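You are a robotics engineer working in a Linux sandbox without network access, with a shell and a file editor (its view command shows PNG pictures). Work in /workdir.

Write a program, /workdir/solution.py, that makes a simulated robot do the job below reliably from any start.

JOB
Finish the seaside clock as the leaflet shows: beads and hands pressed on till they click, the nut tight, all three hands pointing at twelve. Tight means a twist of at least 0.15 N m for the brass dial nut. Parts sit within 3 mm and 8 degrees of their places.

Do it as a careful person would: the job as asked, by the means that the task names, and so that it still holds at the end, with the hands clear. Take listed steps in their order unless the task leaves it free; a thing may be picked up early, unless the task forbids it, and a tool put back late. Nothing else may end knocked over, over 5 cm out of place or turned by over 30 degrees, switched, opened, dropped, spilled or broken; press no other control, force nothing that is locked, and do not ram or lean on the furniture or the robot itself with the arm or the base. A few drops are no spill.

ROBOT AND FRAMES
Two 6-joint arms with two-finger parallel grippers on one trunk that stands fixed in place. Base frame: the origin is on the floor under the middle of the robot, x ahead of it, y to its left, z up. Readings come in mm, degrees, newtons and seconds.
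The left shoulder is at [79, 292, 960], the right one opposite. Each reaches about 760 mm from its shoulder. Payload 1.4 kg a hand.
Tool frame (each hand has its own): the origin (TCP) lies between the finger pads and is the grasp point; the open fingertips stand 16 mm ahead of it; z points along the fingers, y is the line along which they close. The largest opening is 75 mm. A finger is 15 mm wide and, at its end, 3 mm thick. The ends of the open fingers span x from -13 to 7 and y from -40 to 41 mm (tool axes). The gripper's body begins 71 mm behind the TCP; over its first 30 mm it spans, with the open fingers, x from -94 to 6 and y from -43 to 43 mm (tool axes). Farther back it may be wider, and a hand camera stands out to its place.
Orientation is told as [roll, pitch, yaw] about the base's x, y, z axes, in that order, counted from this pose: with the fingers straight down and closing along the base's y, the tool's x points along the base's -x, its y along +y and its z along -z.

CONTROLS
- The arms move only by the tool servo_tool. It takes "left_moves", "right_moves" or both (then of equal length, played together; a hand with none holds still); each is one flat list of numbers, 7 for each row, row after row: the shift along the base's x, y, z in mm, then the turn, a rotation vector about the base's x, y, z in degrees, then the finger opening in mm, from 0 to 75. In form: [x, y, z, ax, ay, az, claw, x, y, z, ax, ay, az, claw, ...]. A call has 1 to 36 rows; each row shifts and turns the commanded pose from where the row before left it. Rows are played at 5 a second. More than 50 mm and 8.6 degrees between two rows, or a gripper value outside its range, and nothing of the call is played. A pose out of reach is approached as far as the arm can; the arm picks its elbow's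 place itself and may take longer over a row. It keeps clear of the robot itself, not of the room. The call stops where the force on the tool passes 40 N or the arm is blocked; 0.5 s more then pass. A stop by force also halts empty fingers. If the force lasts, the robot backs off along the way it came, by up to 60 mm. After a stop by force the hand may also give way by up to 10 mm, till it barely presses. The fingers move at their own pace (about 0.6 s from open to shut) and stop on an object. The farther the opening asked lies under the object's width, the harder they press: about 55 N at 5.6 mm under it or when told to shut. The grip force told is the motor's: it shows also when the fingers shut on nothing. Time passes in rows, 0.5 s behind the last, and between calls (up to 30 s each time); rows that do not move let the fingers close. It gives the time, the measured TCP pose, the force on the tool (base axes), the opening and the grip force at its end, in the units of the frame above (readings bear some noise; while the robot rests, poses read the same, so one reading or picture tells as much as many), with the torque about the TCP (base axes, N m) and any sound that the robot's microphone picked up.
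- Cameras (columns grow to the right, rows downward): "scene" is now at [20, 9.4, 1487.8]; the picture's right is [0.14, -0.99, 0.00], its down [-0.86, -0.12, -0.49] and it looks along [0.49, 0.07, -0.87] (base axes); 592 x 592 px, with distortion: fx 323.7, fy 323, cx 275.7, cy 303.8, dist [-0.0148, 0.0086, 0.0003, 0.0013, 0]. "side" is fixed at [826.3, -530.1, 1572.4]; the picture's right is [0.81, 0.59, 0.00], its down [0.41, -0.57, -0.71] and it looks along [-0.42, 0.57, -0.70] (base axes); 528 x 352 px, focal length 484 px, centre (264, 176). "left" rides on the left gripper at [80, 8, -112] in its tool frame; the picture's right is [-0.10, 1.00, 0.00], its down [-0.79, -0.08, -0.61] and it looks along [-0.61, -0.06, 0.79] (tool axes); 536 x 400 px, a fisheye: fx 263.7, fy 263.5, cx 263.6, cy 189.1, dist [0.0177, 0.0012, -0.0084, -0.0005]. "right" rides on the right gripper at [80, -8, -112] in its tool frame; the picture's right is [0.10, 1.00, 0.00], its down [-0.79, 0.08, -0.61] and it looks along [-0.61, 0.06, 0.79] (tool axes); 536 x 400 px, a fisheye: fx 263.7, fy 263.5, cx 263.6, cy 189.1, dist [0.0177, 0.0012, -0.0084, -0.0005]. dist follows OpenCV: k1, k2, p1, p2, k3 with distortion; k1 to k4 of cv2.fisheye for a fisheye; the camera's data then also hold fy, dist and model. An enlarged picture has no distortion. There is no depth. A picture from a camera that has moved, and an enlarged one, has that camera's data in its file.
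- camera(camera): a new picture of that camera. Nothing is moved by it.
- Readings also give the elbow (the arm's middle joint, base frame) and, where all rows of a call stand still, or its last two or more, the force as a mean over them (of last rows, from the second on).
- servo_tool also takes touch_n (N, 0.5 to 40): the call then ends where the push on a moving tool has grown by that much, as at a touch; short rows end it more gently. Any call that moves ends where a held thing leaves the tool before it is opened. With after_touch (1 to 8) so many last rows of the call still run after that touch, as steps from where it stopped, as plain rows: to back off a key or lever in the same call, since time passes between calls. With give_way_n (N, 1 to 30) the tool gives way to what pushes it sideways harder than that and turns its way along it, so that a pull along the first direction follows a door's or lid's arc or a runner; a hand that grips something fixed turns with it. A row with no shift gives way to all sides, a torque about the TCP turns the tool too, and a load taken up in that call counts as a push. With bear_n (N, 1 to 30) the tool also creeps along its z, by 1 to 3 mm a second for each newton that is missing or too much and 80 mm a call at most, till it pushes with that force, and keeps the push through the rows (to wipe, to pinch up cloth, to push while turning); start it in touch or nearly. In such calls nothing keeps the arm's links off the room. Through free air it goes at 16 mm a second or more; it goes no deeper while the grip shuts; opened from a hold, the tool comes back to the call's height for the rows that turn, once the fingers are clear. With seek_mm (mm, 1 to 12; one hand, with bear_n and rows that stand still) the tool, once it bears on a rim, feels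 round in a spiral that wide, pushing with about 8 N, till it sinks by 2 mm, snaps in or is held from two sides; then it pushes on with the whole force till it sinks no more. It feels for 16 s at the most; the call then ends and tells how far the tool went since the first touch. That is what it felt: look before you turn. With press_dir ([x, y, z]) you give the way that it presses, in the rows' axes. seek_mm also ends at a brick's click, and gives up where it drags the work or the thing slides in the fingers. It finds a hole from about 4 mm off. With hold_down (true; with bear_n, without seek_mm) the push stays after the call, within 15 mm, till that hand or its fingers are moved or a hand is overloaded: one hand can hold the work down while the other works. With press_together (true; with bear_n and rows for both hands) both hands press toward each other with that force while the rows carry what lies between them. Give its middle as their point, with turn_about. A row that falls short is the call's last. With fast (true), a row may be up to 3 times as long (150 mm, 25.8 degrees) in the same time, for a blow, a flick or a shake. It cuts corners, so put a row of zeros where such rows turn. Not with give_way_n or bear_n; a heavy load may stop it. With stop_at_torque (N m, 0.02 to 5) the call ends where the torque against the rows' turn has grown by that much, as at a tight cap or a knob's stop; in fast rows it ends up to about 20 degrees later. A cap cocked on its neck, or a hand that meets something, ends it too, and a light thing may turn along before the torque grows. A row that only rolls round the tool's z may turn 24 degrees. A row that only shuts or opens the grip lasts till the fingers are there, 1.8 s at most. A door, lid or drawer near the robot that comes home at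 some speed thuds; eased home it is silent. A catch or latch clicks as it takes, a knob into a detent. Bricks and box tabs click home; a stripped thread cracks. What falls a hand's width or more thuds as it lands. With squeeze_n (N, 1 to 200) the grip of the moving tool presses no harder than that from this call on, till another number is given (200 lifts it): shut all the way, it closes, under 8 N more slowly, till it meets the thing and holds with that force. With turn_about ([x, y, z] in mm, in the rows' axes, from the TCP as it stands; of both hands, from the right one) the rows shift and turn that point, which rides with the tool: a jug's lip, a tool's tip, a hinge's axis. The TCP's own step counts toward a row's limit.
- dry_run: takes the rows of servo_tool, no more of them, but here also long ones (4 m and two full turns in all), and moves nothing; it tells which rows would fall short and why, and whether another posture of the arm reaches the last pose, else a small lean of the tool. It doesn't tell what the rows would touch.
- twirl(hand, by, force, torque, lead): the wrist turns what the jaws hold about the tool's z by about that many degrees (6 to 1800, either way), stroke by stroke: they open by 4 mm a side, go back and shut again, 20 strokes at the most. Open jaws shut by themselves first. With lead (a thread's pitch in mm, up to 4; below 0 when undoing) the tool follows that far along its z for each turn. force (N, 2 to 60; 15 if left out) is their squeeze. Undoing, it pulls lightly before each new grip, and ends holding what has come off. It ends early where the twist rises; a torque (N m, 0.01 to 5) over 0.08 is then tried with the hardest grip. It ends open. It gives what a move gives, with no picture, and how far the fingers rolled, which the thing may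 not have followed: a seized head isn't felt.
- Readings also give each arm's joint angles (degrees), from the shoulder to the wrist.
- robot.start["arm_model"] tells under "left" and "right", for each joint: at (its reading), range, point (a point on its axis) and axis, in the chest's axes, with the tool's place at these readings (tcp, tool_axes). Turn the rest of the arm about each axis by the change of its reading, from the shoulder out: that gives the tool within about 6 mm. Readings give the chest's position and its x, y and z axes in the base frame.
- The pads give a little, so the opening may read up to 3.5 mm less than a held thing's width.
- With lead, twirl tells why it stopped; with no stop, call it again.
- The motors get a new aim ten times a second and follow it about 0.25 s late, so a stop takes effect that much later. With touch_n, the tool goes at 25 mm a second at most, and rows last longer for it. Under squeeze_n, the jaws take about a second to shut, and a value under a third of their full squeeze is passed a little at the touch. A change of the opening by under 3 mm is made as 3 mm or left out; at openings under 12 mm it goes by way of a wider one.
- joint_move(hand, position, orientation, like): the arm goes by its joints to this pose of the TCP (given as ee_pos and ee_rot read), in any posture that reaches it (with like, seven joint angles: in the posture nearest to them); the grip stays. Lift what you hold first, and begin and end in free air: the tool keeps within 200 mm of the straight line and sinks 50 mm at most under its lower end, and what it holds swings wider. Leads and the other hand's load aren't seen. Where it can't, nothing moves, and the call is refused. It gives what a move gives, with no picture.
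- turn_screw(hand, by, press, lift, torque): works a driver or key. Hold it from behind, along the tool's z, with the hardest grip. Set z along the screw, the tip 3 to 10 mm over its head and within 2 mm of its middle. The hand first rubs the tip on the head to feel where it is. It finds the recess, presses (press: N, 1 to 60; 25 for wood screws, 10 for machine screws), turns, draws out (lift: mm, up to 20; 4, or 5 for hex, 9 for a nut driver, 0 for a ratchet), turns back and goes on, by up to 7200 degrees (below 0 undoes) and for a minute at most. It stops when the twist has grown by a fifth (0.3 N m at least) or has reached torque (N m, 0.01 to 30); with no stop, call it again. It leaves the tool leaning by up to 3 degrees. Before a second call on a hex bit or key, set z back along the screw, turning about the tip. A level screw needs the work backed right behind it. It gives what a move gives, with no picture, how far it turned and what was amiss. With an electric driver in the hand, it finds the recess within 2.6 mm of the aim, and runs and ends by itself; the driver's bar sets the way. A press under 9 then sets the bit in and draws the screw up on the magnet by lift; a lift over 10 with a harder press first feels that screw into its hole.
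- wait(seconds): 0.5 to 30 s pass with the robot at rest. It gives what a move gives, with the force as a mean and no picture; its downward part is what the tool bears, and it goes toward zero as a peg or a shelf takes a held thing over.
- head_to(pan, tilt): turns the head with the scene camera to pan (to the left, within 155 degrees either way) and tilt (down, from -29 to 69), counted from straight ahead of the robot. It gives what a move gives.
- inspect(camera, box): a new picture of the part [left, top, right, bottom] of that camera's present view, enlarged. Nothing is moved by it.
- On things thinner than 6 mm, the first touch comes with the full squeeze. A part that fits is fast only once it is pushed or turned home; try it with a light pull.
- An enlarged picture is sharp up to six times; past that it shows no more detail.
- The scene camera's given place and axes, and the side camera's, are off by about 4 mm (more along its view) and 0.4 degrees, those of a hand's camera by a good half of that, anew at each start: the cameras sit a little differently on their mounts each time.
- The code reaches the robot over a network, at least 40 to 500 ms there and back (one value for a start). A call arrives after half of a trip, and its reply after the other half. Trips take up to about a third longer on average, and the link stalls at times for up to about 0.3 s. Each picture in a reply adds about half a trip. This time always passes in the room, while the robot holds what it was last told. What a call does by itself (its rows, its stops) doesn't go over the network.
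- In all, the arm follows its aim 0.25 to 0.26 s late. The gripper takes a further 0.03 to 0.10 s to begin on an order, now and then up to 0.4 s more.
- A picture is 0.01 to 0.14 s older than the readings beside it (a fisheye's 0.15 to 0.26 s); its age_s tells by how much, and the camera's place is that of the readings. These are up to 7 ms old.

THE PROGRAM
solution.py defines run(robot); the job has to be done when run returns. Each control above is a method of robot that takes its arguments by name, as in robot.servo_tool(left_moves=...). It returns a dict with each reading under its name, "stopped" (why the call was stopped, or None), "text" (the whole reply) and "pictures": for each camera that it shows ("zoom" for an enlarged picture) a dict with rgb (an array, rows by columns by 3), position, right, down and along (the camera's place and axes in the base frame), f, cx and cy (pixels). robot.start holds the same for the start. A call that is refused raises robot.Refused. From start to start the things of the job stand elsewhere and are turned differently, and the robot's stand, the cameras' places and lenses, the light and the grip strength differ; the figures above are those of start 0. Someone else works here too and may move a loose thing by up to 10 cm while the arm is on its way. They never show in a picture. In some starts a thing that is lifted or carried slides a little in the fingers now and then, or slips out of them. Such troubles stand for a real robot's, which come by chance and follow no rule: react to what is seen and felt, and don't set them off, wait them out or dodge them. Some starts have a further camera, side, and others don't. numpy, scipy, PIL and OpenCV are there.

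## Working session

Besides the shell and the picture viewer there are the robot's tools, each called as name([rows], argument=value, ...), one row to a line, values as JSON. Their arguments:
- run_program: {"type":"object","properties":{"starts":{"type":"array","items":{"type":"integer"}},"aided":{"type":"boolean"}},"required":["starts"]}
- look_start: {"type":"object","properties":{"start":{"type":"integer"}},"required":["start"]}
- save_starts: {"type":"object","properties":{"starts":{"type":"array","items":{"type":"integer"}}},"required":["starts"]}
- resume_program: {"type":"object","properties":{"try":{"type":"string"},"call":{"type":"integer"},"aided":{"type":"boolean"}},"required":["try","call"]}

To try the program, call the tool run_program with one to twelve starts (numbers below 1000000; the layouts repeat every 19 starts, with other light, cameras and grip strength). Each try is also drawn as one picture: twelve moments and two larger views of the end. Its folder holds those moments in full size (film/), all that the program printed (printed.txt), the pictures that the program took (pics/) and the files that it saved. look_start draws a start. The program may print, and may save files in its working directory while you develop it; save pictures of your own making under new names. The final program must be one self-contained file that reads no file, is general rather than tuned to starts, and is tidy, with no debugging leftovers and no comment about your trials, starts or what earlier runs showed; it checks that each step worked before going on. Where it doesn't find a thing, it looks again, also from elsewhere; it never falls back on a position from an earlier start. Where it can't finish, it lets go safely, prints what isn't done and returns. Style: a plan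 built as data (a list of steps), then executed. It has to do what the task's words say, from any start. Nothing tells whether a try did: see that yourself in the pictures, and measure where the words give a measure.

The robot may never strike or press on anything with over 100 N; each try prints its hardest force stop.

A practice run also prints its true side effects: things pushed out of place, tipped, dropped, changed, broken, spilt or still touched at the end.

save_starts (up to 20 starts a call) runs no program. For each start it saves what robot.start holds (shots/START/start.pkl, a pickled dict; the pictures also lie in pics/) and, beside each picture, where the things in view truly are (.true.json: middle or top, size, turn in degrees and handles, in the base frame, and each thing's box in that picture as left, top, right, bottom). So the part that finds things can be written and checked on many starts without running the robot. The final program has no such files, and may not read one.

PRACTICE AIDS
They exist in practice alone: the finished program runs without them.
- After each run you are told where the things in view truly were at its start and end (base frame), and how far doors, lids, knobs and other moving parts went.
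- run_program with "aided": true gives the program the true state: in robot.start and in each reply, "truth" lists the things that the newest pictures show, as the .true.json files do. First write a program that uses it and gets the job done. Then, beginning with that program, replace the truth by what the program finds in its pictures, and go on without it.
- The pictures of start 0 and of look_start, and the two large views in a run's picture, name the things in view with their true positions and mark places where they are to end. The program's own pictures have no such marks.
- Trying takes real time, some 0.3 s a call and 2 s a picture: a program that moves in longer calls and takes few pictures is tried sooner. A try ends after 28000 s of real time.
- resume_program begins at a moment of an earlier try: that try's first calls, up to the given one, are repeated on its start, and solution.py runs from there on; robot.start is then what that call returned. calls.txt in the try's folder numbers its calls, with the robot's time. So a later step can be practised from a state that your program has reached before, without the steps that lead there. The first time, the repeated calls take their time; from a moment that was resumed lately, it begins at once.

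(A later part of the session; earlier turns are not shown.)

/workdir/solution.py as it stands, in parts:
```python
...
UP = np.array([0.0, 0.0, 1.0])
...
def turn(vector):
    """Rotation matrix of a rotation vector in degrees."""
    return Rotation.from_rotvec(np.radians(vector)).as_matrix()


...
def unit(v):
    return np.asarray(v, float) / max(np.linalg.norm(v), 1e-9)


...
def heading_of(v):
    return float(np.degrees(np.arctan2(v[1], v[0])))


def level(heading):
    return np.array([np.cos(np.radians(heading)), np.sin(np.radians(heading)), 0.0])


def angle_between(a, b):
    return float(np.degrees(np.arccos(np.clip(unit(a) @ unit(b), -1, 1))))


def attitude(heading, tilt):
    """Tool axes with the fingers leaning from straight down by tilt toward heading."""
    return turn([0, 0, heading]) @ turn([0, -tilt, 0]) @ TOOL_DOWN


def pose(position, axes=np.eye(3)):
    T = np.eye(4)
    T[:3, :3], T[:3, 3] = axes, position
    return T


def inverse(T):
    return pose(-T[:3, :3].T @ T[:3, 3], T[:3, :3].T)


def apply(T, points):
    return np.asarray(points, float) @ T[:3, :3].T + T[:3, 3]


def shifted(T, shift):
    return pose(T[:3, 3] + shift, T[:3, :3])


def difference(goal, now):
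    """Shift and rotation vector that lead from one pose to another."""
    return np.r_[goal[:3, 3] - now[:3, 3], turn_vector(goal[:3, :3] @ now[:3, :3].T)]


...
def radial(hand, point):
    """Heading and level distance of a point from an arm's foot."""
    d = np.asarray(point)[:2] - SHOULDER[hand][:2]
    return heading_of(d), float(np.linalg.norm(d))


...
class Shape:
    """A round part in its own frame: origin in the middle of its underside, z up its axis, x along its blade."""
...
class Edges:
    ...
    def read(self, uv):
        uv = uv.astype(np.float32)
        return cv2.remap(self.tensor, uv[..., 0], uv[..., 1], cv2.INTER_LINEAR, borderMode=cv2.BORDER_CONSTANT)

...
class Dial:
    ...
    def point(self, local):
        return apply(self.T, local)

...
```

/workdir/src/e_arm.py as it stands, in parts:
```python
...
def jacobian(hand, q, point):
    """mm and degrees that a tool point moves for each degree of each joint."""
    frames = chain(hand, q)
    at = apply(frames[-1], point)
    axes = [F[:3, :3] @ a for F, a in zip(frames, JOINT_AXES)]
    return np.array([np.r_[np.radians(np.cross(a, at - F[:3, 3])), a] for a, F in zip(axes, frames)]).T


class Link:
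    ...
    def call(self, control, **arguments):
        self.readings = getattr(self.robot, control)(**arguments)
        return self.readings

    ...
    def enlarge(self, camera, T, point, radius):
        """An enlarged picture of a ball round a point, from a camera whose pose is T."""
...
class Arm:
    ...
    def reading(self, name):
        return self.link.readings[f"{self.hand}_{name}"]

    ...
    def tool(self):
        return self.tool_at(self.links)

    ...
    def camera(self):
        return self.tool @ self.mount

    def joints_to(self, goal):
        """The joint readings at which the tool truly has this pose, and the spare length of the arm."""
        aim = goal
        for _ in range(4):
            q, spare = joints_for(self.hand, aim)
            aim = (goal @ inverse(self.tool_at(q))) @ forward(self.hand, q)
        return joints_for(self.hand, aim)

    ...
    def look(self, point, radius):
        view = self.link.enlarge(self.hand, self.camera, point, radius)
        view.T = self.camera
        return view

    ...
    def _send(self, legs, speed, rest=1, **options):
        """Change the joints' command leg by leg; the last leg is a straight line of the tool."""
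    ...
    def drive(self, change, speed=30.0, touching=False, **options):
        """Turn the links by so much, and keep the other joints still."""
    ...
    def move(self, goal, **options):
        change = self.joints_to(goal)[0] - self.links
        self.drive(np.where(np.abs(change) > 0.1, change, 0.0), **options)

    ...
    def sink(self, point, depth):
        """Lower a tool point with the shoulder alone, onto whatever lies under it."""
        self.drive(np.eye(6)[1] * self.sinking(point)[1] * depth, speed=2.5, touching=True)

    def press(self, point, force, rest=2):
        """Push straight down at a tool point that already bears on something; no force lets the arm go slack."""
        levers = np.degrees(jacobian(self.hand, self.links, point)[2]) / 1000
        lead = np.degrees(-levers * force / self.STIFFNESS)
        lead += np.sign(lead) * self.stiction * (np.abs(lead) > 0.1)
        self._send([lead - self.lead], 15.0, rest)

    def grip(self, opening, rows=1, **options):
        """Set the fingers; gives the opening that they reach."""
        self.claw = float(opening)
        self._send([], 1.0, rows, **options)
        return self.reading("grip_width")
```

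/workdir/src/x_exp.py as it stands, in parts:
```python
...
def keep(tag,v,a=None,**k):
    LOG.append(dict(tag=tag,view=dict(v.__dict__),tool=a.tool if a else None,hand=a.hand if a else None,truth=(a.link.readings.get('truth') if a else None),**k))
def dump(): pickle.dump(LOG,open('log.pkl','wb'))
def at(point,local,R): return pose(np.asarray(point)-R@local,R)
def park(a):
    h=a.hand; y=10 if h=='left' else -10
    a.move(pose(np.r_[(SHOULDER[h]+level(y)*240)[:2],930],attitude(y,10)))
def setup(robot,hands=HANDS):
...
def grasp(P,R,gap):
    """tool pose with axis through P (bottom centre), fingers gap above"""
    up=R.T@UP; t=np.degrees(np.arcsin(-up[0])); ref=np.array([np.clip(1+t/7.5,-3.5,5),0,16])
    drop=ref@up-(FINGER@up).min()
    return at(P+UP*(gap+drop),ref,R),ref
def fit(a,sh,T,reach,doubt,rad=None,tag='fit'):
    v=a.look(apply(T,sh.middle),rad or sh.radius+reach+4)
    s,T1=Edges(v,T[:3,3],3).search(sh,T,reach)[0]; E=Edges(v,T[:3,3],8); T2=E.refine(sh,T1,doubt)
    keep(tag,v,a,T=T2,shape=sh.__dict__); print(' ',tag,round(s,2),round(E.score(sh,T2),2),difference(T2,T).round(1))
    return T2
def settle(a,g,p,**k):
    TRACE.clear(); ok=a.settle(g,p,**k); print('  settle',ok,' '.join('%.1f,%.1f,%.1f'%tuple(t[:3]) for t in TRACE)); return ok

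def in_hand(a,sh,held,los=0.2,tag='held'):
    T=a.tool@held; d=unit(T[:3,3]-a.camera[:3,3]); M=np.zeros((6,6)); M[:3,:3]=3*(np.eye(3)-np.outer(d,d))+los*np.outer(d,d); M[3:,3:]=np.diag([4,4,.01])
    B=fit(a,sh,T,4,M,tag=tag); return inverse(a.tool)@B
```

```bash
cd /workdir && cat src/e_arm.py src/x_exp.py dev.py
```

```text
# ------------------------------------------------------------------- arms

TIP_CORNER = np.array([6.3, 1.5, 15.3])


class Trouble(Exception):
    """A step went otherwise than planned."""


class Stopped(Trouble):
    """The robot ended a move early."""


def jacobian(hand, q, point):
    """mm and degrees that a tool point moves for each degree of each joint."""
    frames = chain(hand, q)
    at = apply(frames[-1], point)
    axes = [F[:3, :3] @ a for F, a in zip(frames, JOINT_AXES)]
    return np.array([np.r_[np.radians(np.cross(a, at - F[:3, 3])), a] for a, F in zip(axes, frames)]).T


class Link:
    """The robot and its newest readings."""

    def __init__(self, robot):
        self.robot, self.readings = robot, robot.start
        self.lenses = {name: View(p) for name, p in robot.start["pictures"].items()}

    def call(self, control, **arguments):
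        self.readings = getattr(self.robot, control)(**arguments)
        return self.readings

    def wide(self, camera):
        return View(self.robot.camera(camera=camera)["pictures"][camera])

    def enlarge(self, camera, T, point, radius):
        """An enlarged picture of a ball round a point, from a camera whose pose is T."""
        lens = self.lenses[camera]
        h, w = lens.rgb.shape[:2]
        half = np.clip(lens.f[0] * np.arctan(radius / np.linalg.norm(point - T[:3, 3])), 30, 135)
        u, v = np.clip(lens.project(point, T), half, [w - half, h - half])
        box = [int(u - half), int(v - half), int(u + half), int(v + half)]
        return View(self.robot.inspect(camera=camera, box=box)["pictures"]["zoom"])


class Arm:
    """One arm: where it truly is, learnt from pictures of the dial, and how to get it somewhere."""

    PLAY = np.array([0.2, 0.03, 0.0, 0.0, 0.05, 0.05])
    STICTION = np.array([0.18, 0.7, 0.3, 0.18, 0.25, 0.25])
    JITTER = np.array([0.1, 0.12, 0.14, 0.15, 0.1, 0.1])
    STIFFNESS = np.array([80.0, 80.0, 80.0, 10.0, 10.0, 10.0])
    # joint offsets, shift of the foot, shift and turn of the hand, sag of the shoulder
    SPREAD = np.array([2.0] * 6 + [6.0] * 3 + [2.0] * 3 + [0.3] * 3 + [0.5])

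    def __init__(self, link, hand):
        self.link, self.hand = link, hand
        self.q = joints_for(hand, self._read())[0]
        self.links, self.lead, self.stiction = self.q.copy(), np.zeros(6), self.STICTION.copy()
        self.mount = inverse(self._read()) @ link.lenses[hand].T
        self.claw = min(self.reading("grip_width"), 75.0)
        self.errors, self.sightings, self.last_miss = np.zeros(len(self.SPREAD)), [], None

    def reading(self, name):
        return self.link.readings[f"{self.hand}_{name}"]

    def _read(self):
        R = Rotation.from_euler("xyz", self.reading("ee_rot"), degrees=True).as_matrix()
        return pose(self.reading("ee_pos"), R @ TOOL_DOWN)

    def _model(self, q, errors):
        sag = np.array([0, errors[15] * np.sin(np.radians(q[1])), 0, 0, 0, 0])
        T = forward(self.hand, q + errors[:6] + sag) @ pose(errors[9:12], turn(errors[12:15]))
        return shifted(T, errors[6:9])

    def tool_at(self, q):
        T = self._model(q, self.errors)
        if self.last_miss is None:
            return T
        where, miss = self.last_miss
        return stepped(T, miss * np.exp(-np.sum((T[:3, 3] - where) ** 2) / 150.0 ** 2))

    @property
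    def tool(self):
        return self.tool_at(self.links)

    @property
    def camera(self):
        return self.tool @ self.mount

    def joints_to(self, goal):
        """The joint readings at which the tool truly has this pose, and the spare length of the arm."""
        aim = goal
        for _ in range(4):
            q, spare = joints_for(self.hand, aim)
            aim = (goal @ inverse(self.tool_at(q))) @ forward(self.hand, q)
        return joints_for(self.hand, aim)

    def learn(self, camera, information):
        """Take in a true pose of the hand's camera."""
        self.sightings = self.sightings[-40:] + [(self.links.copy(), camera @ inverse(self.mount))]
        scale = np.array([0.7] * 3 + [0.15] * 3)

        def misfit(errors):
            rows = [difference(T, self._model(q, errors)) / scale for q, T in self.sightings]
            return np.concatenate(rows + [errors / self.SPREAD])

        if len(self.sightings) < 8 or len(self.sightings) % 4 == 0 or len(self.sightings) > 40:
            self.errors = least_squares(misfit, self.errors, loss="soft_l1", x_scale=self.SPREAD, max_nfev=6).x
        q, T = self.sightings[-1]
        self.last_miss = T[:3, 3], difference(T, self._model(q, self.errors))

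    def look(self, point, radius):
        view = self.link.enlarge(self.hand, self.camera, point, radius)
        view.T = self.camera
        return view

    def sight(self, dial, view=None, reach=8.0):
        """Find the hand's true pose from the dial's print."""
        view = view or self.look(dial.point([0, 0, 0]), 100 + reach)
        found = dial.locate(view, self.camera, reach)
        if found is None:
            return False
        view.T = found[0]
        self.learn(*found[:2])
        return True

    def _tip_ray(self, view, side, opening):
        """The line of sight, in the tool's frame, that grazes a fingertip."""
        Z, Y = np.meshgrid(np.arange(28, -4, -0.1), side * (opening / 2 + np.arange(-9, 14, 0.1)), indexing="ij")
        grid = np.stack([np.full(Z.shape, TIP_CORNER[0]), Y, Z], -1)
        shade = blur(view.sample(grid, T=self.mount).max(-1), 1.5)
        limit = (np.percentile(shade[-40:], 15) + np.median(shade[:80])) / 2
        labels, _ = ndimage.label(ndimage.binary_opening(shade < limit, iterations=3))
        finger = labels == np.argmax(np.bincount(labels[-1], minlength=2)[1:]) + 1
        rows = np.flatnonzero(finger.any(1))
        if len(rows) < 20:
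            return None
        return unit(grid[rows[0], int(round(np.flatnonzero(finger[rows[12]]).mean()))] - self.mount[:3, 3])

    def measure_mount(self):
        """Find where the camera sits relative to the fingertips."""
        rays, tips = [], []
        for claw in (72, 20, 60, 35, 66, 46):
            opening = self.grip(claw, rows=3)
            view = self.look(apply(self.tool, [5, 0, 12]), opening / 2 + 16)
            for side in (-1, 1):
                ray = self._tip_ray(view, side, opening)
                if ray is not None:
                    rays.append(ray)
                    tips.append(TIP_CORNER * [1, side, 1] + [0, side * opening / 2, 0])
            if len(rays) >= 6:
                fit = least_squares(lambda eye: np.cross(rays, tips - eye).ravel(), self.mount[:3, 3],
                                    loss="cauchy", f_scale=0.2)
                if np.sum(np.linalg.norm(fit.fun.reshape(-1, 3), axis=1) < 0.3) >= 5:
                    self.mount[:3, 3] = fit.x
                    return
        raise Trouble(f"the {self.hand} camera does not show the fingertips")

    # Motion. The command leads the motors by their stiction or load, and the motors lead the links by their play.

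    def follow(self):
        """Take in the newest readings; gives how far the motors went."""
        q = joints_for(self.hand, self._read())[0]
        moved, self.q = q - self.q, q
        self.links = np.clip(self.links, q - self.PLAY, q + self.PLAY)
        return moved

    def _send(self, legs, speed, rest=1, **options):
        """Change the joints' command leg by leg; the last leg is a straight line of the tool."""
        command, steps = self.q + self.lead, []
        for leg in legs:
            first, command = forward(self.hand, command), command + leg
            whole = difference(forward(self.hand, command), first)
            count = int(np.ceil(max(np.linalg.norm(whole[:3]) / speed, np.linalg.norm(whole[3:]) / 6.0, 1e-3)))
            steps += [whole / count] * count
        steps += [np.zeros(6)] * rest
        self.lead = self.lead + np.sum(legs, 0)
        for k in range(0, len(steps), 36):
            rows = [float(x) for step in steps[k:k + 36] for x in (*step, self.claw)]
            reply = self.link.call("servo_tool", **{f"{self.hand}_moves": rows}, **options)
            self.lead = self.lead - self.follow()
            stop = reply["stopped"] or next((key for key in reply if "out of reach" in key), None)
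            if stop:
                self.lead = np.zeros(6)
                raise Stopped(f"the {self.hand} arm was stopped: {stop}")

    def drive(self, change, speed=30.0, touching=False, **options):
        """Turn the links by so much, and keep the other joints still."""
        way = np.sign(change)
        play = way * self.PLAY - (self.q - self.links)
        way_of_motor = np.where(way == 0, np.sign(play) * (np.abs(play) > 0.12), way)
        take_up = play * (way_of_motor != 0) + way_of_motor * self.stiction - self.lead
        reversed_ = way_of_motor * self.lead < -0.3 * self.stiction
        self._send([take_up + change] if np.abs(change).max() < 3 else [take_up, change], speed, **options)
        if touching:
            return
        excess = (self.lead - way_of_motor * self.stiction) * (way_of_motor != 0)
        if np.abs(change).max() > 5:
            self.lead = np.clip(self.lead - excess, -self.stiction, self.stiction)
        else:
            wider = np.clip(self.stiction + 0.25 * way_of_motor * excess * (reversed_ | (way_of_motor * excess > 0)),
                            0.5 * self.STICTION, 2.0 * self.STICTION)
            self.lead = self.lead - 0.6 * excess + way_of_motor * (wider - self.stiction)
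            self.stiction = wider

    def move(self, goal, **options):
        change = self.joints_to(goal)[0] - self.links
        self.drive(np.where(np.abs(change) > 0.1, change, 0.0), **options)

    def sinking(self, point):
        """How a tool point moves for each mm that the shoulder alone lowers it, and the degrees that this takes."""
        way = jacobian(self.hand, self.links, point)[:3, 1]
        return way / -way[2], 1 / -way[2]

    def settle(self, goal, point, within=0.4, height=0.6, slant=-UP, tries=10):
        """Bring a tool point near its place in the goal pose, stirring as few joints as will do."""
        W = np.diag(1 / np.array([within, within, height, 1.5, 1.5, 1.5]))
        W[:2, 2] = slant[:2] / within
        for attempt in range(tries + 1):
            now = self.tool
            miss = W @ np.r_[apply(goal, point) - apply(now, point), difference(goal, now)[3:]]
            TRACE.append((miss / np.diag(W)).round(2))
            if max(np.hypot(*miss[:2]), abs(miss[2]), np.linalg.norm(miss[3:])) < 1 + 0.05 * attempt:
                return True
            if attempt == tries:
                return False
            J, best = W @ jacobian(self.hand, self.links, point), (np.inf,)
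            for mask in range(1, 64):
                used = [j for j in range(6) if mask >> j & 1]
                change = np.zeros(6)
                change[used] = np.linalg.solve(J[:, used].T @ J[:, used] + 0.1 * np.eye(len(used)), J[:, used].T @ miss)
                doubt = (change != 0) * (self.JITTER + 0.1 * self.stiction + 0.5 * self.PLAY)
                cost = np.sum((miss - J @ change) ** 2) + np.sum((J * doubt) ** 2)
                if cost < best[0]:
                    best = cost, change
            self.drive(best[1], speed=10.0)

    def sink(self, point, depth):
        """Lower a tool point with the shoulder alone, onto whatever lies under it."""
        self.drive(np.eye(6)[1] * self.sinking(point)[1] * depth, speed=2.5, touching=True)

    def press(self, point, force, rest=2):
        """Push straight down at a tool point that already bears on something; no force lets the arm go slack."""
        levers = np.degrees(jacobian(self.hand, self.links, point)[2]) / 1000
        lead = np.degrees(-levers * force / self.STIFFNESS)
        lead += np.sign(lead) * self.stiction * (np.abs(lead) > 0.1)
        self._send([lead - self.lead], 15.0, rest)

    def grip(self, opening, rows=1, **options):
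        """Set the fingers; gives the opening that they reach."""
        self.claw = float(opening)
        self._send([], 1.0, rows, **options)
        return self.reading("grip_width")
import pickle
np.set_printoptions(suppress=True,linewidth=200)
LOG=[];TRACE=[]
def show(a,tag=''):
    r=a.link.readings;h=a.hand
    print(tag,r['time_s'],r[h+'_ee_pos'],r[h+'_ee_rot'],'F',r[h+'_force'],'g',r[h+'_grip_width'],r[h+'_grasp_force'],r['stopped'] or '',[ (k,v) for k,v in r.items() if not any(x in k for x in ('_ee_','_force','torque','grip_w','joint angles','joints allow','elbow','chest','head pan','time_s','stopped','text','pictures','truth','arm_model'))] or '')
def keep(tag,v,a=None,**k):
    LOG.append(dict(tag=tag,view=dict(v.__dict__),tool=a.tool if a else None,hand=a.hand if a else None,truth=(a.link.readings.get('truth') if a else None),**k))
def dump(): pickle.dump(LOG,open('log.pkl','wb'))
def at(point,local,R): return pose(np.asarray(point)-R@local,R)
def park(a):
    h=a.hand; y=10 if h=='left' else -10
    a.move(pose(np.r_[(SHOULDER[h]+level(y)*240)[:2],930],attitude(y,10)))
def setup(robot,hands=HANDS):
    link=Link(robot); arms={h:Arm(link,h) for h in HANDS}
    for a in arms.values():
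        park(a); m=a.mount[:3,3].copy(); a.measure_mount(); print(a.hand,'mount',(a.mount[:3,3]-m).round(2),'stiction',a.stiction.round(2))
    v=link.wide('scene'); D=spot_dial(v); sv=link.enlarge('scene',v.T,D,115); dial=Dial(sv,D); keep('dial',sv,T=dial.T)
    D=dial.T[:3,3]
    for a in [arms[h] for h in hands]:
        y,r=radial(a.hand,D)
        for rr,z,t,dy in ((min(r-20,480),110,15,0),(max(r-230,270),100,25,0),(min(r-40,430),90,10,25)):
            P=SHOULDER[a.hand]+level(y)*rr; P[2]=DIAL_Z+z
            a.move(pose(P,attitude(y+dy*(1 if a.hand=='left' else -1),t))); T0=a.tool
            ok=a.sight(dial,reach=12 if a.sightings else 40); print(a.hand,ok,difference(a.tool,T0).round(1))
        park(a)
    return link,arms,dial

BEAD=Shape(9,9,3,False,seam=5.4)
FINGER=np.array([[7,0,14.5],[6.5,0,15.6],[5.5,0,16],[-4,0,16],[-5.5,0,15.3],[-35,0,-10]])
def grasp(P,R,gap):
    """tool pose with axis through P (bottom centre), fingers gap above"""
    up=R.T@UP; t=np.degrees(np.arcsin(-up[0])); ref=np.array([np.clip(1+t/7.5,-3.5,5),0,16])
    drop=ref@up-(FINGER@up).min()
    return at(P+UP*(gap+drop),ref,R),ref
def fit(a,sh,T,reach,doubt,rad=None,tag='fit'):
    v=a.look(apply(T,sh.middle),rad or sh.radius+reach+4)
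    s,T1=Edges(v,T[:3,3],3).search(sh,T,reach)[0]; E=Edges(v,T[:3,3],8); T2=E.refine(sh,T1,doubt)
    keep(tag,v,a,T=T2,shape=sh.__dict__); print(' ',tag,round(s,2),round(E.score(sh,T2),2),difference(T2,T).round(1))
    return T2
def settle(a,g,p,**k):
    TRACE.clear(); ok=a.settle(g,p,**k); print('  settle',ok,' '.join('%.1f,%.1f,%.1f'%tuple(t[:3]) for t in TRACE)); return ok

def in_hand(a,sh,held,los=0.2,tag='held'):
    T=a.tool@held; d=unit(T[:3,3]-a.camera[:3,3]); M=np.zeros((6,6)); M[:3,:3]=3*(np.eye(3)-np.outer(d,d))+los*np.outer(d,d); M[3:,3:]=np.diag([4,4,.01])
    B=fit(a,sh,T,4,M,tag=tag); return inverse(a.tool)@B
import json,pickle,glob,os
import numpy as np, cv2
from PIL import Image
from scipy.spatial.transform import Rotation as Rot
def load(p):
    d=json.load(open(p+'.json'))
    for k in ('position','right','down','along','dist'):
        if k in d: d[k]=np.array(d[k],float)
    d['rgb']=np.array(Image.open(p+'.png').convert('RGB'))
    return d
def ray(d,u,v):
    r=(u-d['cx'])/d['f']*d['right']+(v-d['cy'])/d['f']*d['down']+d['along']
    return r/np.linalg.norm(r)
def onz(d,u,v,z):
    r=ray(d,u,v); return d['position']+r*(z-d['position'][2])/r[2]
def tri(obs):
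    A=np.zeros((3,3));b=np.zeros(3)
    for d,u,v in obs:
        r=ray(d,u,v);P=np.eye(3)-np.outer(r,r);A+=P;b+=P@d['position']
    return np.linalg.solve(A,b)
def things(i):
    th={}
    for f in glob.glob(f'shots/{i}/pics/*.true.json'):
        for t in json.load(open(f))['things']:
            th[(t['name'],tuple(t['centre']))]=t
    return list(th.values())
def start(i): return pickle.load(open(f'shots/{i}/start.pkl','rb'))
def R2(a):
    a=np.radians(a);return np.array([[np.cos(a),-np.sin(a)],[np.sin(a),np.cos(a)]])
def und(d,u,v):
    K=np.array([[d['f'],0,d['cx']],[0,d.get('fy',d['f']),d['cy']],[0,0,1]])
    p=cv2.undistortPoints(np.array([[[u,v]]],float),K,d['dist'])[0,0]
    return p[0]*d['f']+d['cx'],p[1]*d['f']+d['cy']
def board(i):
    t={x['name']:x for x in things(i%19)}
    a=t['hour hand']['yaw']+90
    return np.array(t['minute hand']['centre'][:2])-R2(a)@(R2(-8)@(np.array([402,381])-[413.5,151.4])),a
def proj(d,P):
    M=np.array([d['right'],d['down'],d['along']]);X=(np.atleast_2d(P)-d['position'])@M.T
    K=np.array([[d['f'],0,d['cx']],[0,d.get('fy',d['f']),d['cy']],[0,0,1]])
    return cv2.projectPoints(X,np.zeros(3),np.zeros(3),K,d.get('dist',np.zeros(5)))[0][:,0]
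def logv(path):
    import S
    L=pickle.load(open(path,'rb'))
    for e in L:
        if 'view' in e:
            v=S.View.__new__(S.View); v.__dict__.update(e['view']); e['v']=v
    return L
def grid(ims,out,cols=4,size=400):
    ims=[cv2.resize(np.ascontiguousarray(i),(size,int(size*i.shape[0]/i.shape[1])),interpolation=cv2.INTER_AREA) for i in ims]
    h=max(i.shape[0] for i in ims); rows=(len(ims)+cols-1)//cols
    W=np.zeros((rows*h,cols*size,3),np.uint8)
    for k,i in enumerate(ims): W[(k//cols)*h:(k//cols)*h+i.shape[0],(k%cols)*size:(k%cols+1)*size]=i
    Image.fromarray(W).save(out)

def overlay(v,shape,T,col=(0,255,0),crop=None,scale=1):
    im=cv2.resize(v.rgb,None,fx=scale,fy=scale,interpolation=cv2.INTER_CUBIC) if scale!=1 else v.rgb.copy()
    im=np.ascontiguousarray(im)
    P,_=shape.edges(T,v.eye,72); uv=(v.project(P)+.5)*scale-.5
    for u in uv: cv2.circle(im,tuple(np.rint(u*8).astype(int).tolist()),8,col,-1,cv2.LINE_AA,3)
    if crop:
        c=np.rint((uv.max(0)+uv.min(0))/2).astype(int); r=int(crop*np.ptp(uv,axis=0).max()/2)
        im=cv2.copyMakeBorder(im,r,r,r,r,cv2.BORDER_CONSTANT); c=np.clip(c,0,[im.shape[1]-2*r,im.shape[0]-2*r]); im=im[c[1]:c[1]+2*r,c[0]:c[0]+2*r]
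    return im
def shape_of(e):
    import S
    sh=S.Shape.__new__(S.Shape); sh.__dict__.update(e['shape']); return sh
```

```bash
cd /workdir && sed -n '/^def run/,$p' runs/010_start0/solution.py; echo ------------; sed -n '/^def run/,$p' runs/012_start0/solution.py
```

```text
def run(robot):
  try:
    link,arms,dial=setup(robot,['right']); D=dial.T[:3,3]
    a=arms['right']
    T=robot.camera(camera='scene')['truth']
    beads=sorted([t for t in T if 'bead' in t['name'] and t['tilt']==0],key=lambda t:np.linalg.norm(t['centre']-D))
    for t,hour in zip(beads,(6,4,3,5,2)):
        pin=dial.point(pin_foot(hour)); yp,rp=radial('right',pin); tilt={6:20,4:20,3:30,5:10,2:30}[hour]
        P=np.array([*t['centre'][:2],t['foot_top_z'][0]],float); y,r=radial('right',P); R=attitude(y,tilt)
        print('---',t['name'],hour,round(rp),round(r),tilt)
        g,ref=grasp(P,R,2.5); a.claw=30
        a.move(shifted(g,[0,0,70])); a.move(shifted(g,[0,0,22])); a.sight(dial)
        B=fit(a,BEAD,pose(P),12,np.diag([5,5,.7,.3,.3,.01]))
        g,ref=grasp(B[:3,3],R,2.5); a.move(shifted(g,[0,0,1]),speed=10); settle(a,g,ref,within=1,height=.8,tries=6)
        B=fit(a,BEAD,B,3,np.diag([3,3,.4,.3,.3,.01]))
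        print('  grip',a.grip(0,rows=2),a.reading('grasp_force'))
        held=inverse(a.tool)@B
        a.move(shifted(a.tool,[0,0,55]))
        held=in_hand(a,BEAD,held); print('  held',held[:3,3].round(1),held[:3,2].round(2))
        def over(dz,sl=-UP):
            R0=attitude(yp,tilt); ax=R0@held[:3,2]; R1=turn(unit(np.cross(ax,UP))*angle_between(ax,UP))@R0
            return at(pin+UP*5-sl*dz,held[:3,3],R1)
        def sight(): T0=a.tool; ok=a.sight(dial); print('  sight',ok,difference(a.tool,T0).round(1))
        def where(tag): r=link.readings; print('  ',tag,(apply(a.tool,held[:3,3])-pin).round(2),r.get('right_mean force',r['right_force']),[(k,v) for k,v in r.items() if 'sound' in k or 'hear' in k] or '')
        a.move(over(30)); a.move(over(10),speed=10); sight()
        held=in_hand(a,BEAD,held); p=held[:3,3]; sl=a.sinking(p)[0]
        for k in range(3):
            settle(a,over(3,sl),p,within=1,height=1,slant=sl); sight()
            settle(a,over(3,sl),p,within=.4,height=1.2,slant=sl); where('hover')
            a.sink(p,7); where('sunk')
            a.press(p,4); where(4)
            if (apply(a.tool,p)-pin)[2]<3.8: break
            a.press(p,0); a.move(over(5,sl))
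        for F in (8,12,16,20,25):
            a.press(p,F); where(F)
            if F==25: print(link.readings['text'][-300:])
        a.press(p,0); where(0); sight(); held=in_hand(a,BEAD,held); where('seen')
        a.grip(26,rows=2); where('open')
        a.move(shifted(a.tool,[0,0,20]),speed=10); sight()
        B=fit(a,BEAD,pose(pin),6,np.diag([.2,.2,3,1,1,.01]),tag='after')
        a.move(shifted(a.tool,[0,0,30]))
    park(a); print(a.stiction)
  finally: dump()
------------
def run(robot):
  try:
    link,arms,dial=setup(robot,['left']); D=dial.T[:3,3]
    a=arms['left']; call=link.call
    def loud(c,**k):
        r=call(c,**k)
        if r.get('heard'): print('      HEARD',r['heard'])
        return r
    link.call=loud
    T=robot.camera(camera='scene')['truth']
    nut=[t for t in T if 'nut' in t['name']][0]
    jobs=[('collar',Shape(17.3,5.8,4.7),dial.point([-104,269,-15.4]),10,1.5,0,14),('nut',Shape(11.8,8,4.1),np.r_[nut['centre'][:2],751.],0,2.5,6,14),
      ('hour',Shape(7.5,6,3.5),dial.point([-10,295,-14.4]),10,1.5,15,21),('minute',Shape(7,6,2.5),dial.point([-10,229,-14.4]),10,1.5,21,27.3),('second',Shape(6.5,6,1.5,False),dial.point([-10,164,-14.4]),10,1.5,27.5,30.8)]
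    for name,sh,P,tilt,gap,seat,top in jobs:
        y,r=radial('left',P); yp=radial('left',D)[0]
        if sh.radius<8: y=yp=dial.heading-15
        R=attitude(y,tilt); pin=D; print('---',name)
        g,ref=grasp(P,R,gap); a.claw=2*sh.radius+12
        a.move(shifted(g,[0,0,70])); a.move(shifted(g,[0,0,22]))
        B=fit(a,sh,pose(P),12,np.diag([5,5,1.5,.3,.3,.01])); print('  local',apply(inverse(dial.T),B[:3,3]).round(1))
        g,ref=grasp(B[:3,3],R,gap); a.move(shifted(g,[0,0,1]),speed=10); settle(a,g,ref,within=.8,height=.6,tries=6)
        B=fit(a,sh,B,3,np.diag([3,3,.4,.3,.3,.01]))
        print('  grip',a.grip(0,rows=2),a.reading('grasp_force'))
        held=inverse(a.tool)@B
        a.move(shifted(a.tool,[0,0,12]),speed=4); a.move(shifted(a.tool,[0,0,65]))
        held=in_hand(a,sh,held); print('  held',held[:3,3].round(1),held[:3,2].round(2))
        def over(dz,sl=-UP,top=30.8):
            R0=attitude(yp,tilt); ax=R0@held[:3,2]; R1=turn(unit(np.cross(ax,UP))*angle_between(ax,UP))@R0
            return at(pin+UP*top-sl*dz,held[:3,3],R1)
        def sight(): T0=a.tool; ok=a.sight(dial); print('  sight',ok,difference(a.tool,T0).round(1))
        def where(tag): r=link.readings; print('  ',tag,(apply(a.tool,held[:3,3])-pin).round(2),r.get('left_mean force',r['left_force']),r['left_wrist_torque'])
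        a.move(over(25)); a.move(over(10),speed=10); sight()
        held=in_hand(a,sh,held); p=held[:3,3]; sl=a.sinking(p)[0]
        if name!='second':
            settle(a,over(4),p,within=.8,height=1.5); sight(); where('above')
            a.drive(a.joints_to(over(2,top=top))[0]-a.links,speed=3,touching=True); where('down')
            a.drive(a.joints_to(over(-1,top=seat))[0]-a.links,speed=2,touching=True); where('down')
            a.press(p,4); where(4)
        else:
          for k in range(5):
            settle(a,over(2.5,sl),p,within=1,height=1,slant=sl); sight()
            settle(a,over(2.5,sl),p,within=.3,height=1.2,slant=sl); where('hover')
            a.sink(p,5); where('sunk')
            a.press(p,3); where(3)
            if (apply(a.tool,p)-pin)[2]<top-2.2: break
            a.press(p,0); a.move(over(5,sl))
        if sh.radius<8:
          for F in (6,9,12,16,20,25):
            if link.readings.get('heard'): break
            a.press(p,F); where(F)
        a.press(p,0); where(0); sight(); held=in_hand(a,sh,held); where('seen')
        if name=='nut':
            for k in range(10):
                r=link.call('twirl',hand='left',by=360,force=20,torque=0.2,lead=1.0); a.follow(); a.lead[:]=0
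                print({k:v for k,v in r.items() if k not in('text','truth','pictures') and not any(x in k for x in ('right','chest','head','joint','elbow'))})
                sight(); B=fit(a,sh,pose(D+UP*10),7,np.diag([.2,.2,3,3,3,.01]),tag='nut'); print((B[:3,3]-D).round(2))
                if r['stopped']: break
            print(r['text'])
        a.grip(2*sh.radius+8,rows=2); where('open')
        a.move(shifted(a.tool,[0,0,40]),speed=10); sight()
        B=fit(a,sh,pose(pin+UP*seat),8,np.diag([.2,.2,3,1,1,.01]),tag='after'); print('  final',(B[:3,3]-D).round(2))
        a.move(shifted(a.tool,[0,0,30]))
    park(a); print(a.stiction); keep('end',link.enlarge('scene',link.lenses['scene'].T,D,115))
  finally: dump()
```

```bash
cd /workdir && cat runs/012_start0/printed.txt | cut -c1-600; tail -30 runs/012_start0/calls.txt | cut -c1-250; ls runs/012_start0/pics | tail
```

```text
left mount [ 1.28  1.11 -0.82] stiction [0.18 0.7  0.3  0.18 0.25 0.25]
right mount [ 4.38  0.02 -1.84] stiction [0.18 0.7  0.3  0.18 0.25 0.25]
left True [-1.   6.1 -2.   3.5  1.7  0.1]
left True [ 0.8  0.5 -3.6  0.2 -0.1  0.2]
left True [ 0.3  0.2  0.2 -0.1 -0.1  0.1]
--- collar
  fit 0.8 0.88 [-0.6  5.5 -1.8  0.2  0.2  0. ]
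  local [-103.8  274.6  -17.2]
  settle True -0.1,1.0,-0.7 -0.7,-0.1,-0.4
  fit 0.82 0.87 [-0.3  0.  -0.3  0.2  0.1 -0. ]
  grip 31.4 55.5
  held 0.57 0.61 [ 0.1 -0.9 -0.2  0.2  0.1  0. ]
  held [ 3.2 -0.5 19. ] [-0.17 -0.01 -0.99]
  sight True [-0.3 -0.4  0.2  0.1  0.  -0.2]
  held 0.55 0.64 [-0.1  0.1 -0.   0.7 -0.1 -0. ]
  settle True -0.0,-0.5,-5.5 -0.6,0.0,0.1
  sight True [ 0.2  0.3 -0.2 -0.   0.   0. ]
   above [ 0.7   0.24 34.48] [-1.7, 1.4, 1.9] [0.0, 0.0, 0.02]
   down [ 0.53 -0.65 15.39] [0.0, 0.0, 2.5] [0.05, -0.02, -0.02]
   down [ 1.87 -0.79  0.49] [0.4, 0.4, 2.6] [0.0, 0.05, 0.03]
   4 [ 1.51 -0.65 -3.14] [-0.49, 0.01, 3.55] [0.06, 0.0, -0.01]
   0 [ 1.52 -0.92 -2.55] [-1.45, 0.59, 0.45] [0.01, 0.08, 0.01]
  sight True [ 0.2  0.2  0.2 -0.   0.   0.1]
  held 0.52 0.61 [-0.   0.   0.  -0.4 -0.4  0. ]
   seen [ 1.7  -0.7  -2.31] [-1.45, 0.59, 0.45] [0.01, 0.08, 0.01]
   open [ 1.41 -1.28 -2.14] [-0.67, 0.17, 0.71] [0.06, -0.07, 0.0]
  sight True [-0.   0.2 -0.7  0.1 -0.   0. ]
  after 0.66 0.71 [-0.   0.3 -1.4  0.8  1.4 -0. ]
  final [-0.01  0.28 -1.39]
--- nut
  fit 0.57 0.31 [-3.7  0.8  0.7  0.   0.   0. ]
  local [-142.8  124.2  -21.7]
  settle True 0.3,-0.1,1.1 -1.9,0.7,-1.3 -2.5,0.6,-0.5 -0.9,0.2,-0.8 1.6,-0.0,0.3 -0.4,0.2,0.6
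  fit 0.51 0.36 [-0.2 -0.1  0.2  0.   0.  -0. ]
  grip 22.7 54.7
  held 0.62 0.45 [-0.   0.  -0.  -0.4  1.7 -0. ]
  held [ 1.9 -0.1 17.6] [-0.03  0.01 -1.  ]
  sight True [ 0.2 -0.2  0.3 -0.  -0.  -0.1]
  held 0.5 0.42 [-0.   0.  -0.1  0.2  0.5  0. ]
  settle True -0.6,0.3,-5.2 -0.5,0.0,0.1
  sight True [-0.  -0.1  0.2 -0.  -0.1  0.1]
   above [ 0.55 -0.12 34.95] [-2.0, 1.0, 0.8] [0.02, 0.02, 0.04]
   down [ 0.54  0.3  15.68] [0.3, -0.4, 1.2] [0.0, 0.02, -0.03]
   down [-0.59  0.06 10.84] [0.5, -0.2, 3.8] [-0.1, 0.09, -0.03]
   4 [-0.61  0.14 10.54] [2.77, -1.15, 6.83] [0.0, 0.05, 0.03]
   0 [-0.78  0.27 11.28] [-2.16, 1.24, -0.57] [-0.02, 0.0, 0.05]
  sight True [ 0.2  0.   0.2 -0.1  0.   0. ]
  held 0.46 0.35 [-0.1 -0.  -0.1  0.1  1.3 -0. ]
   seen [-0.74  0.25 11.36] [-2.16, 1.24, -0.57] [-0.02, 0.0, 0.05]
{'stopped': 'the arm has no room for the strokes', 'time_s': 143.4, 'left_ee_pos': [405.7, 141.5, 791.2], 'left_ee_rot': [4.8, 1.0, -147.6], 'left_force': [1.5, -1.0, 0.2], 'left_wrist_torque': [-0.06, 0.0, 0.04], 'left_grip_width': 31.7, 'left_grasp_force': 16.4, 'fingers rolled': 116.0, 'strokes': 5}
  sight True [ 0.4 -1.2 -0.1  0.2 -0.1 -0.2]
  nut 0.46 0.37 [ 0.   0.   0.1 -0.3  0.4 -0. ]
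[ 0.05  0.02 10.11]
time_s: 143.4
left_ee_pos: [405.7, 141.5, 791.2]
left_ee_rot: [4.8, 1.0, -147.6]
left_force: [1.5, -1.0, 0.2]
left_wrist_torque: [-0.06, 0.0, 0.04]
left_grip_width: 31.7
left_grasp_force: 16.4
left_joint angles: [29.9, 28.4, 0.0, 115.5, 31.4, 88.6, -117.7]
left_elbow: [186.1, 227.0, 1192.1]
right_ee_pos: [297.6, -338.2, 932.5]
right_ee_rot: [0.4, -10.6, -9.9]
right_force: [1.2, -0.9, -0.3]
right_wrist_torque: [0.01, 0.04, 0.03]
right_grip_width: 59.5
right_grasp_force: 0.1
right_joint angles: [-9.5, -6.2, 0.0, 120.4, 55.2, 89.7, 0.4]
right_elbow: [52.0, -299.0, 1221.9]
chest position: [-0.1, -0.0, 960.0]
chest axes: [[1.0, 0.0, 0.0], [0.0, 1.0, 0.0], [0.0, 0.0, 1.0]]
head pan, tilt: [8.1, 60.6]
fingers rolled: 116.0
strokes: 5
stopped: the arm has no room for the strokes
   open [-3.28 -0.99 -1.25] [0.95, -0.66, 0.14] [0.01, 0.01, -0.06]
Traceback (most recent call last):
  File "solution.py", line 845, in run
    a.move(shifted(a.tool,[0,0,40]),speed=10); sight()
    ~~~~~~^^^^^^^^^^^^^^^^^^^^^^^^^^^^^^^^^^^
  File "solution.py", line 694, in move
    self.drive(np.where(np.abs(change) > 0.1, change, 0.0), **options)
    ~~~~~~~~~~^^^^^^^^^^^^^^^^^^^^^^^^^^^^^^^^^^^^^^^^^^^^^^^^^^^^^^^^
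  File "solution.py", line 680, in drive
    self._send([take_up + change] if np.abs(change).max() < 3 else [take_up, change], speed, **options)
    ~~~~~~~~~~^^^^^^^^^^^^^^^^^^^^^^^^^^^^^^^^^^^^^^^^^^^^^^^^^^^^^^^^^^^^^^^^^^^^^^^^^^^^^^^^^^^^^^^^^
  File "solution.py", line 671, in _send
    raise Stopped(f"the {self.hand} arm was stopped: {stop}")
<run_path>.Stopped: the left arm was stopped: stopped in row 6 (left hand): the held thing left the tool; the commanded pose is now the measured one
55 76.9 s servo_tool
56 77.1 s inspect
57 79.1 s servo_tool
58 80.3 s servo_tool
59 81.5 s servo_tool
60 82.7 s servo_tool
61 83.9 s servo_tool
62 85.0 s servo_tool
63 85.3 s inspect
64 86.9 s servo_tool
65 89.1 s servo_tool
66 90.8 s servo_tool
67 91.1 s inspect
68 93.9 s servo_tool
69 95.5 s servo_tool
70 95.8 s inspect
71 96.7 s inspect
72 98.0 s servo_tool
73 98.3 s inspect
74 101.7 s servo_tool
75 103.9 s servo_tool
76 105.4 s servo_tool
77 107.0 s servo_tool
78 107.2 s inspect
79 107.9 s inspect
80 143.4 s twirl
81 143.7 s inspect
82 144.6 s inspect
83 146.6 s servo_tool
84 148.4 s servo_tool
088_zoom.json
088_zoom.png
094_zoom.json
094_zoom.png
096_zoom.json
096_zoom.png
099_zoom.json
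099_zoom.png
100_zoom.json
100_zoom.png
```

View /workdir/start0/pics/000_scene.png

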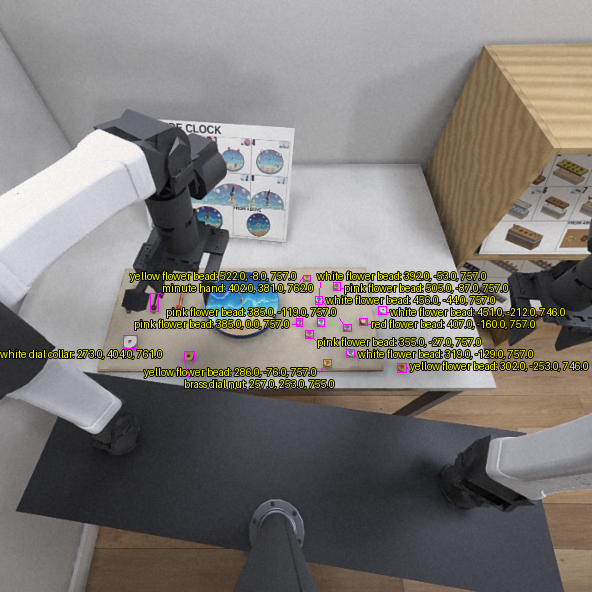

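```bash
cd /workdir && ls pics | tail -60; ls runs; for d in runs/00[2-6]*; do echo $d $(ls $d/pics | grep -c png); done
```

```text
a.png
b.png
g.png
h.png
sheet0.png
sheet12.png
sheet18.png
sheet6.png
002_start0
003_start0
004_start0
004_start15
004_start4
005_start0
006_start0
007_start0
007_start4
008_start0
009_start0
010_start0
011_start0
012_start0
runs/002_start0 15
runs/003_start0 17
runs/004_start0 85
runs/004_start15 85
runs/004_start4 85
runs/005_start0 58
runs/006_start0 4
```

```bash
cd /workdir && python - <<'EOF'
import re
s=open('src/e_arm.py').read()
s=s.replace("way_of_motor * excess * (reversed_ | (way_of_motor * excess > 0)),","way_of_motor * excess * reversed_,")
s=s.replace('''    def sinking(self, point):''','''    def load_lead(self, q, point, force):
        """How far the command has to lead the joints for a push straight down at a tool point."""
        return np.degrees(-np.degrees(jacobian(self.hand, q, point)[2]) / 1000 * force / self.STIFFNESS)

    def trace(self, poses, point=np.zeros(3), force=0.0, speed=30.0, **options):
        """Lead the tool through a row of poses in one go, pushing down at a tool point all the while."""
        links, command, legs = self.links, self.q + self.lead, []
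        slack = command - links - self.load_lead(links, point, force)
        for T in poses:
            goal = self.joints_to(T)[0]
            slack = np.where(np.abs(goal - links) > 0.1, np.sign(goal - links) * (self.PLAY + self.stiction), slack)
            links = goal
            legs.append(links + slack + self.load_lead(links, point, force) - command)
            command = command + legs[-1]
        self._send(legs, speed, **options)

    def sinking(self, point):''')
s=s.replace('''        levers = np.degrees(jacobian(self.hand, self.links, point)[2]) / 1000
        lead = np.degrees(-levers * force / self.STIFFNESS)
''','''        lead = self.load_lead(self.links, point, force)
''')
open('src/e_arm.py','w').write(s)
EOF
cat > exp_run.py <<'EOF'

def run(robot):
  try:
    link,arms,dial=setup(robot,['left']); D=dial.T[:3,3]
    a=arms['left']; call=link.call
    def loud(c,**k):
        r=call(c,**k)
        if r.get('heard'): print('      HEARD',r['heard'])
        return r
    link.call=loud
    T=robot.camera(camera='scene')['truth']
    nut=[t for t in T if 'nut' in t['name']][0]
    jobs=[('collar',Shape(17,5.8,4.7),dial.point([-104,269,-15.4]),10,1.5,0,14),('nut',Shape(11.8,8,4.1),np.r_[nut['centre'][:2],751.],0,2.5,6,14),
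      ('hour',Shape(7.5,6,3.5),dial.point([-10,295,-14.4]),10,1.5,15,21),('minute',Shape(7,6,2.5),dial.point([-10,229,-14.4]),10,1.5,21,27.3),('second',Shape(6.5,6,1.5,False),dial.point([-10,164,-14.4]),10,1.5,27.5,30.8)]
    for name,sh,P,tilt,gap,seat,top in jobs:
        y,r=radial('left',P); yp=radial('left',D)[0]
        if sh.radius<8: y=yp=dial.heading-15
        R=attitude(y,tilt); pin=D; print('---',name)
        g,ref=grasp(P,R,gap); a.claw=2*sh.radius+12
        a.move(shifted(g,[0,0,70]))
        if sh.radius<8: keep('blade',a.look(P+level(dial.heading)*25,55),a)
        a.move(shifted(g,[0,0,22]))
        if sh.radius<8: keep('blade',a.look(P+level(dial.heading)*25,50),a)
        B=fit(a,sh,pose(P),12,np.diag([5,5,1.5,.3,.3,.01])); print('  local',apply(inverse(dial.T),B[:3,3]).round(1))
        g,ref=grasp(B[:3,3],R,gap); a.move(shifted(g,[0,0,1]),speed=10); settle(a,g,ref,within=.8,height=.6,tries=6)
        B=fit(a,sh,B,3,np.diag([3,3,.4,.3,.3,.01]))
        print('  grip',a.grip(0,rows=2),a.reading('grasp_force'))
        held=inverse(a.tool)@B
        a.move(shifted(a.tool,[0,0,12]),speed=4); a.move(shifted(a.tool,[0,0,65]))
        held=in_hand(a,sh,held); print('  held',held[:3,3].round(1),held[:3,2].round(2))
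        if sh.radius<8: keep('blade',a.look(apply(a.tool,held[:3,3])+level(dial.heading)*25,50),a)
        def over(dz,sl=-UP,top=30.8):
            R0=attitude(yp,tilt); ax=R0@held[:3,2]; R1=turn(unit(np.cross(ax,UP))*angle_between(ax,UP))@R0
            return at(pin+UP*top-sl*dz,held[:3,3],R1)
        def sight(): T0=a.tool; ok=a.sight(dial); print('  sight',ok,difference(a.tool,T0).round(1))
        def where(tag): r=link.readings; print('  ',tag,(apply(a.tool,held[:3,3])-pin).round(2),r.get('left_mean force',r['left_force']),r['left_wrist_torque'])
        a.move(over(25)); a.move(over(10),speed=10); sight()
        held=in_hand(a,sh,held); p=held[:3,3]; sl=a.sinking(p)[0]
        if name!='second':
            settle(a,over(4),p,within=.6,height=1.5); sight(); where('above')
            a.drive(a.joints_to(over(2,top=top))[0]-a.links,speed=3,touching=True); where('down')
            a.drive(a.joints_to(over(-1,top=seat))[0]-a.links,speed=2,touching=True); where('down')
            a.press(p,3); where(3)
        else:
          for k in range(5):
            settle(a,over(2.5,sl),p,within=1,height=1,slant=sl); sight()
            settle(a,over(2.5,sl),p,within=.3,height=1.2,slant=sl); where('hover')
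            a.sink(p,5); where('sunk')
            a.press(p,3); where(3)
            if (apply(a.tool,p)-pin)[2]<top-2.2: break
            a.press(p,0); a.move(over(5,sl))
        if sh.radius<8:
          for F in (6,9,12,16,20,25):
            if link.readings.get('heard'): break
            a.press(p,F); where(F)
        a.press(p,0); where(0); sight(); held=in_hand(a,sh,held); where('seen')
        if name=='nut':
            z=apply(a.tool,p)[2]
            for k in range(16):
                a.grip(36,rows=2)
                N=np.r_[D[:2],z]
                def P_(h,dz=0): return grasp(N+UP*dz,attitude(h,20),2.5)[0]
                h0=heading_of(a.tool[:3,1])-90
                a.trace([P_(h,3) for h in np.linspace(h0,yp+50,10)[1:]]); sight()
                B=fit(a,sh,pose(N),4,np.diag([.2,.2,2,2,2,.01]),tag='nut'); z=B[2,3]; N=np.r_[D[:2],z]
                g,ref=grasp(N,attitude(yp+50,20),2.5); settle(a,g,ref,within=1,height=1,tries=4)
                print(k,'nut z',round(z-D[2],2),'grip',a.grip(0,rows=2)); held=inverse(a.tool)@pose(N); p=held[:3,3]; g=a.tool
                a.press(p,8); where('pressed')
                tight=False
                for j in range(10):
                    a.trace([pose(N)@pose([0,0,0],turn([0,0,-10*j-d]))@pose(-N)@g for d in (5,10)],p,8)
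                    r=link.readings; print('     ',j,round(heading_of(a.tool[:3,1])-heading_of(g[:3,1]),1),(apply(a.tool,p)-N).round(1),r['left_force'],r['left_wrist_torque'],a.lead.round(1))
                    if abs(r['left_wrist_torque'][2])>0.3: tight=True; break
                a.press(p,0)
                if tight: break
        a.grip(2*sh.radius+8,rows=2); where('open')
        a.move(shifted(a.tool,[0,0,40]),speed=10); sight()
        B=fit(a,sh,pose(pin+UP*seat),8,np.diag([.2,.2,3,1,1,.01]),tag='after'); print('  final',(B[:3,3]-D).round(2))
        a.move(shifted(a.tool,[0,0,30]))
    park(a); print(a.stiction); keep('end',link.enlarge('scene',link.lenses['scene'].T,D,115))
  finally: dump()
EOF
cat src/[a-e]_*.py src/x_exp.py exp_run.py > solution.py
```

```text
(no output)
```

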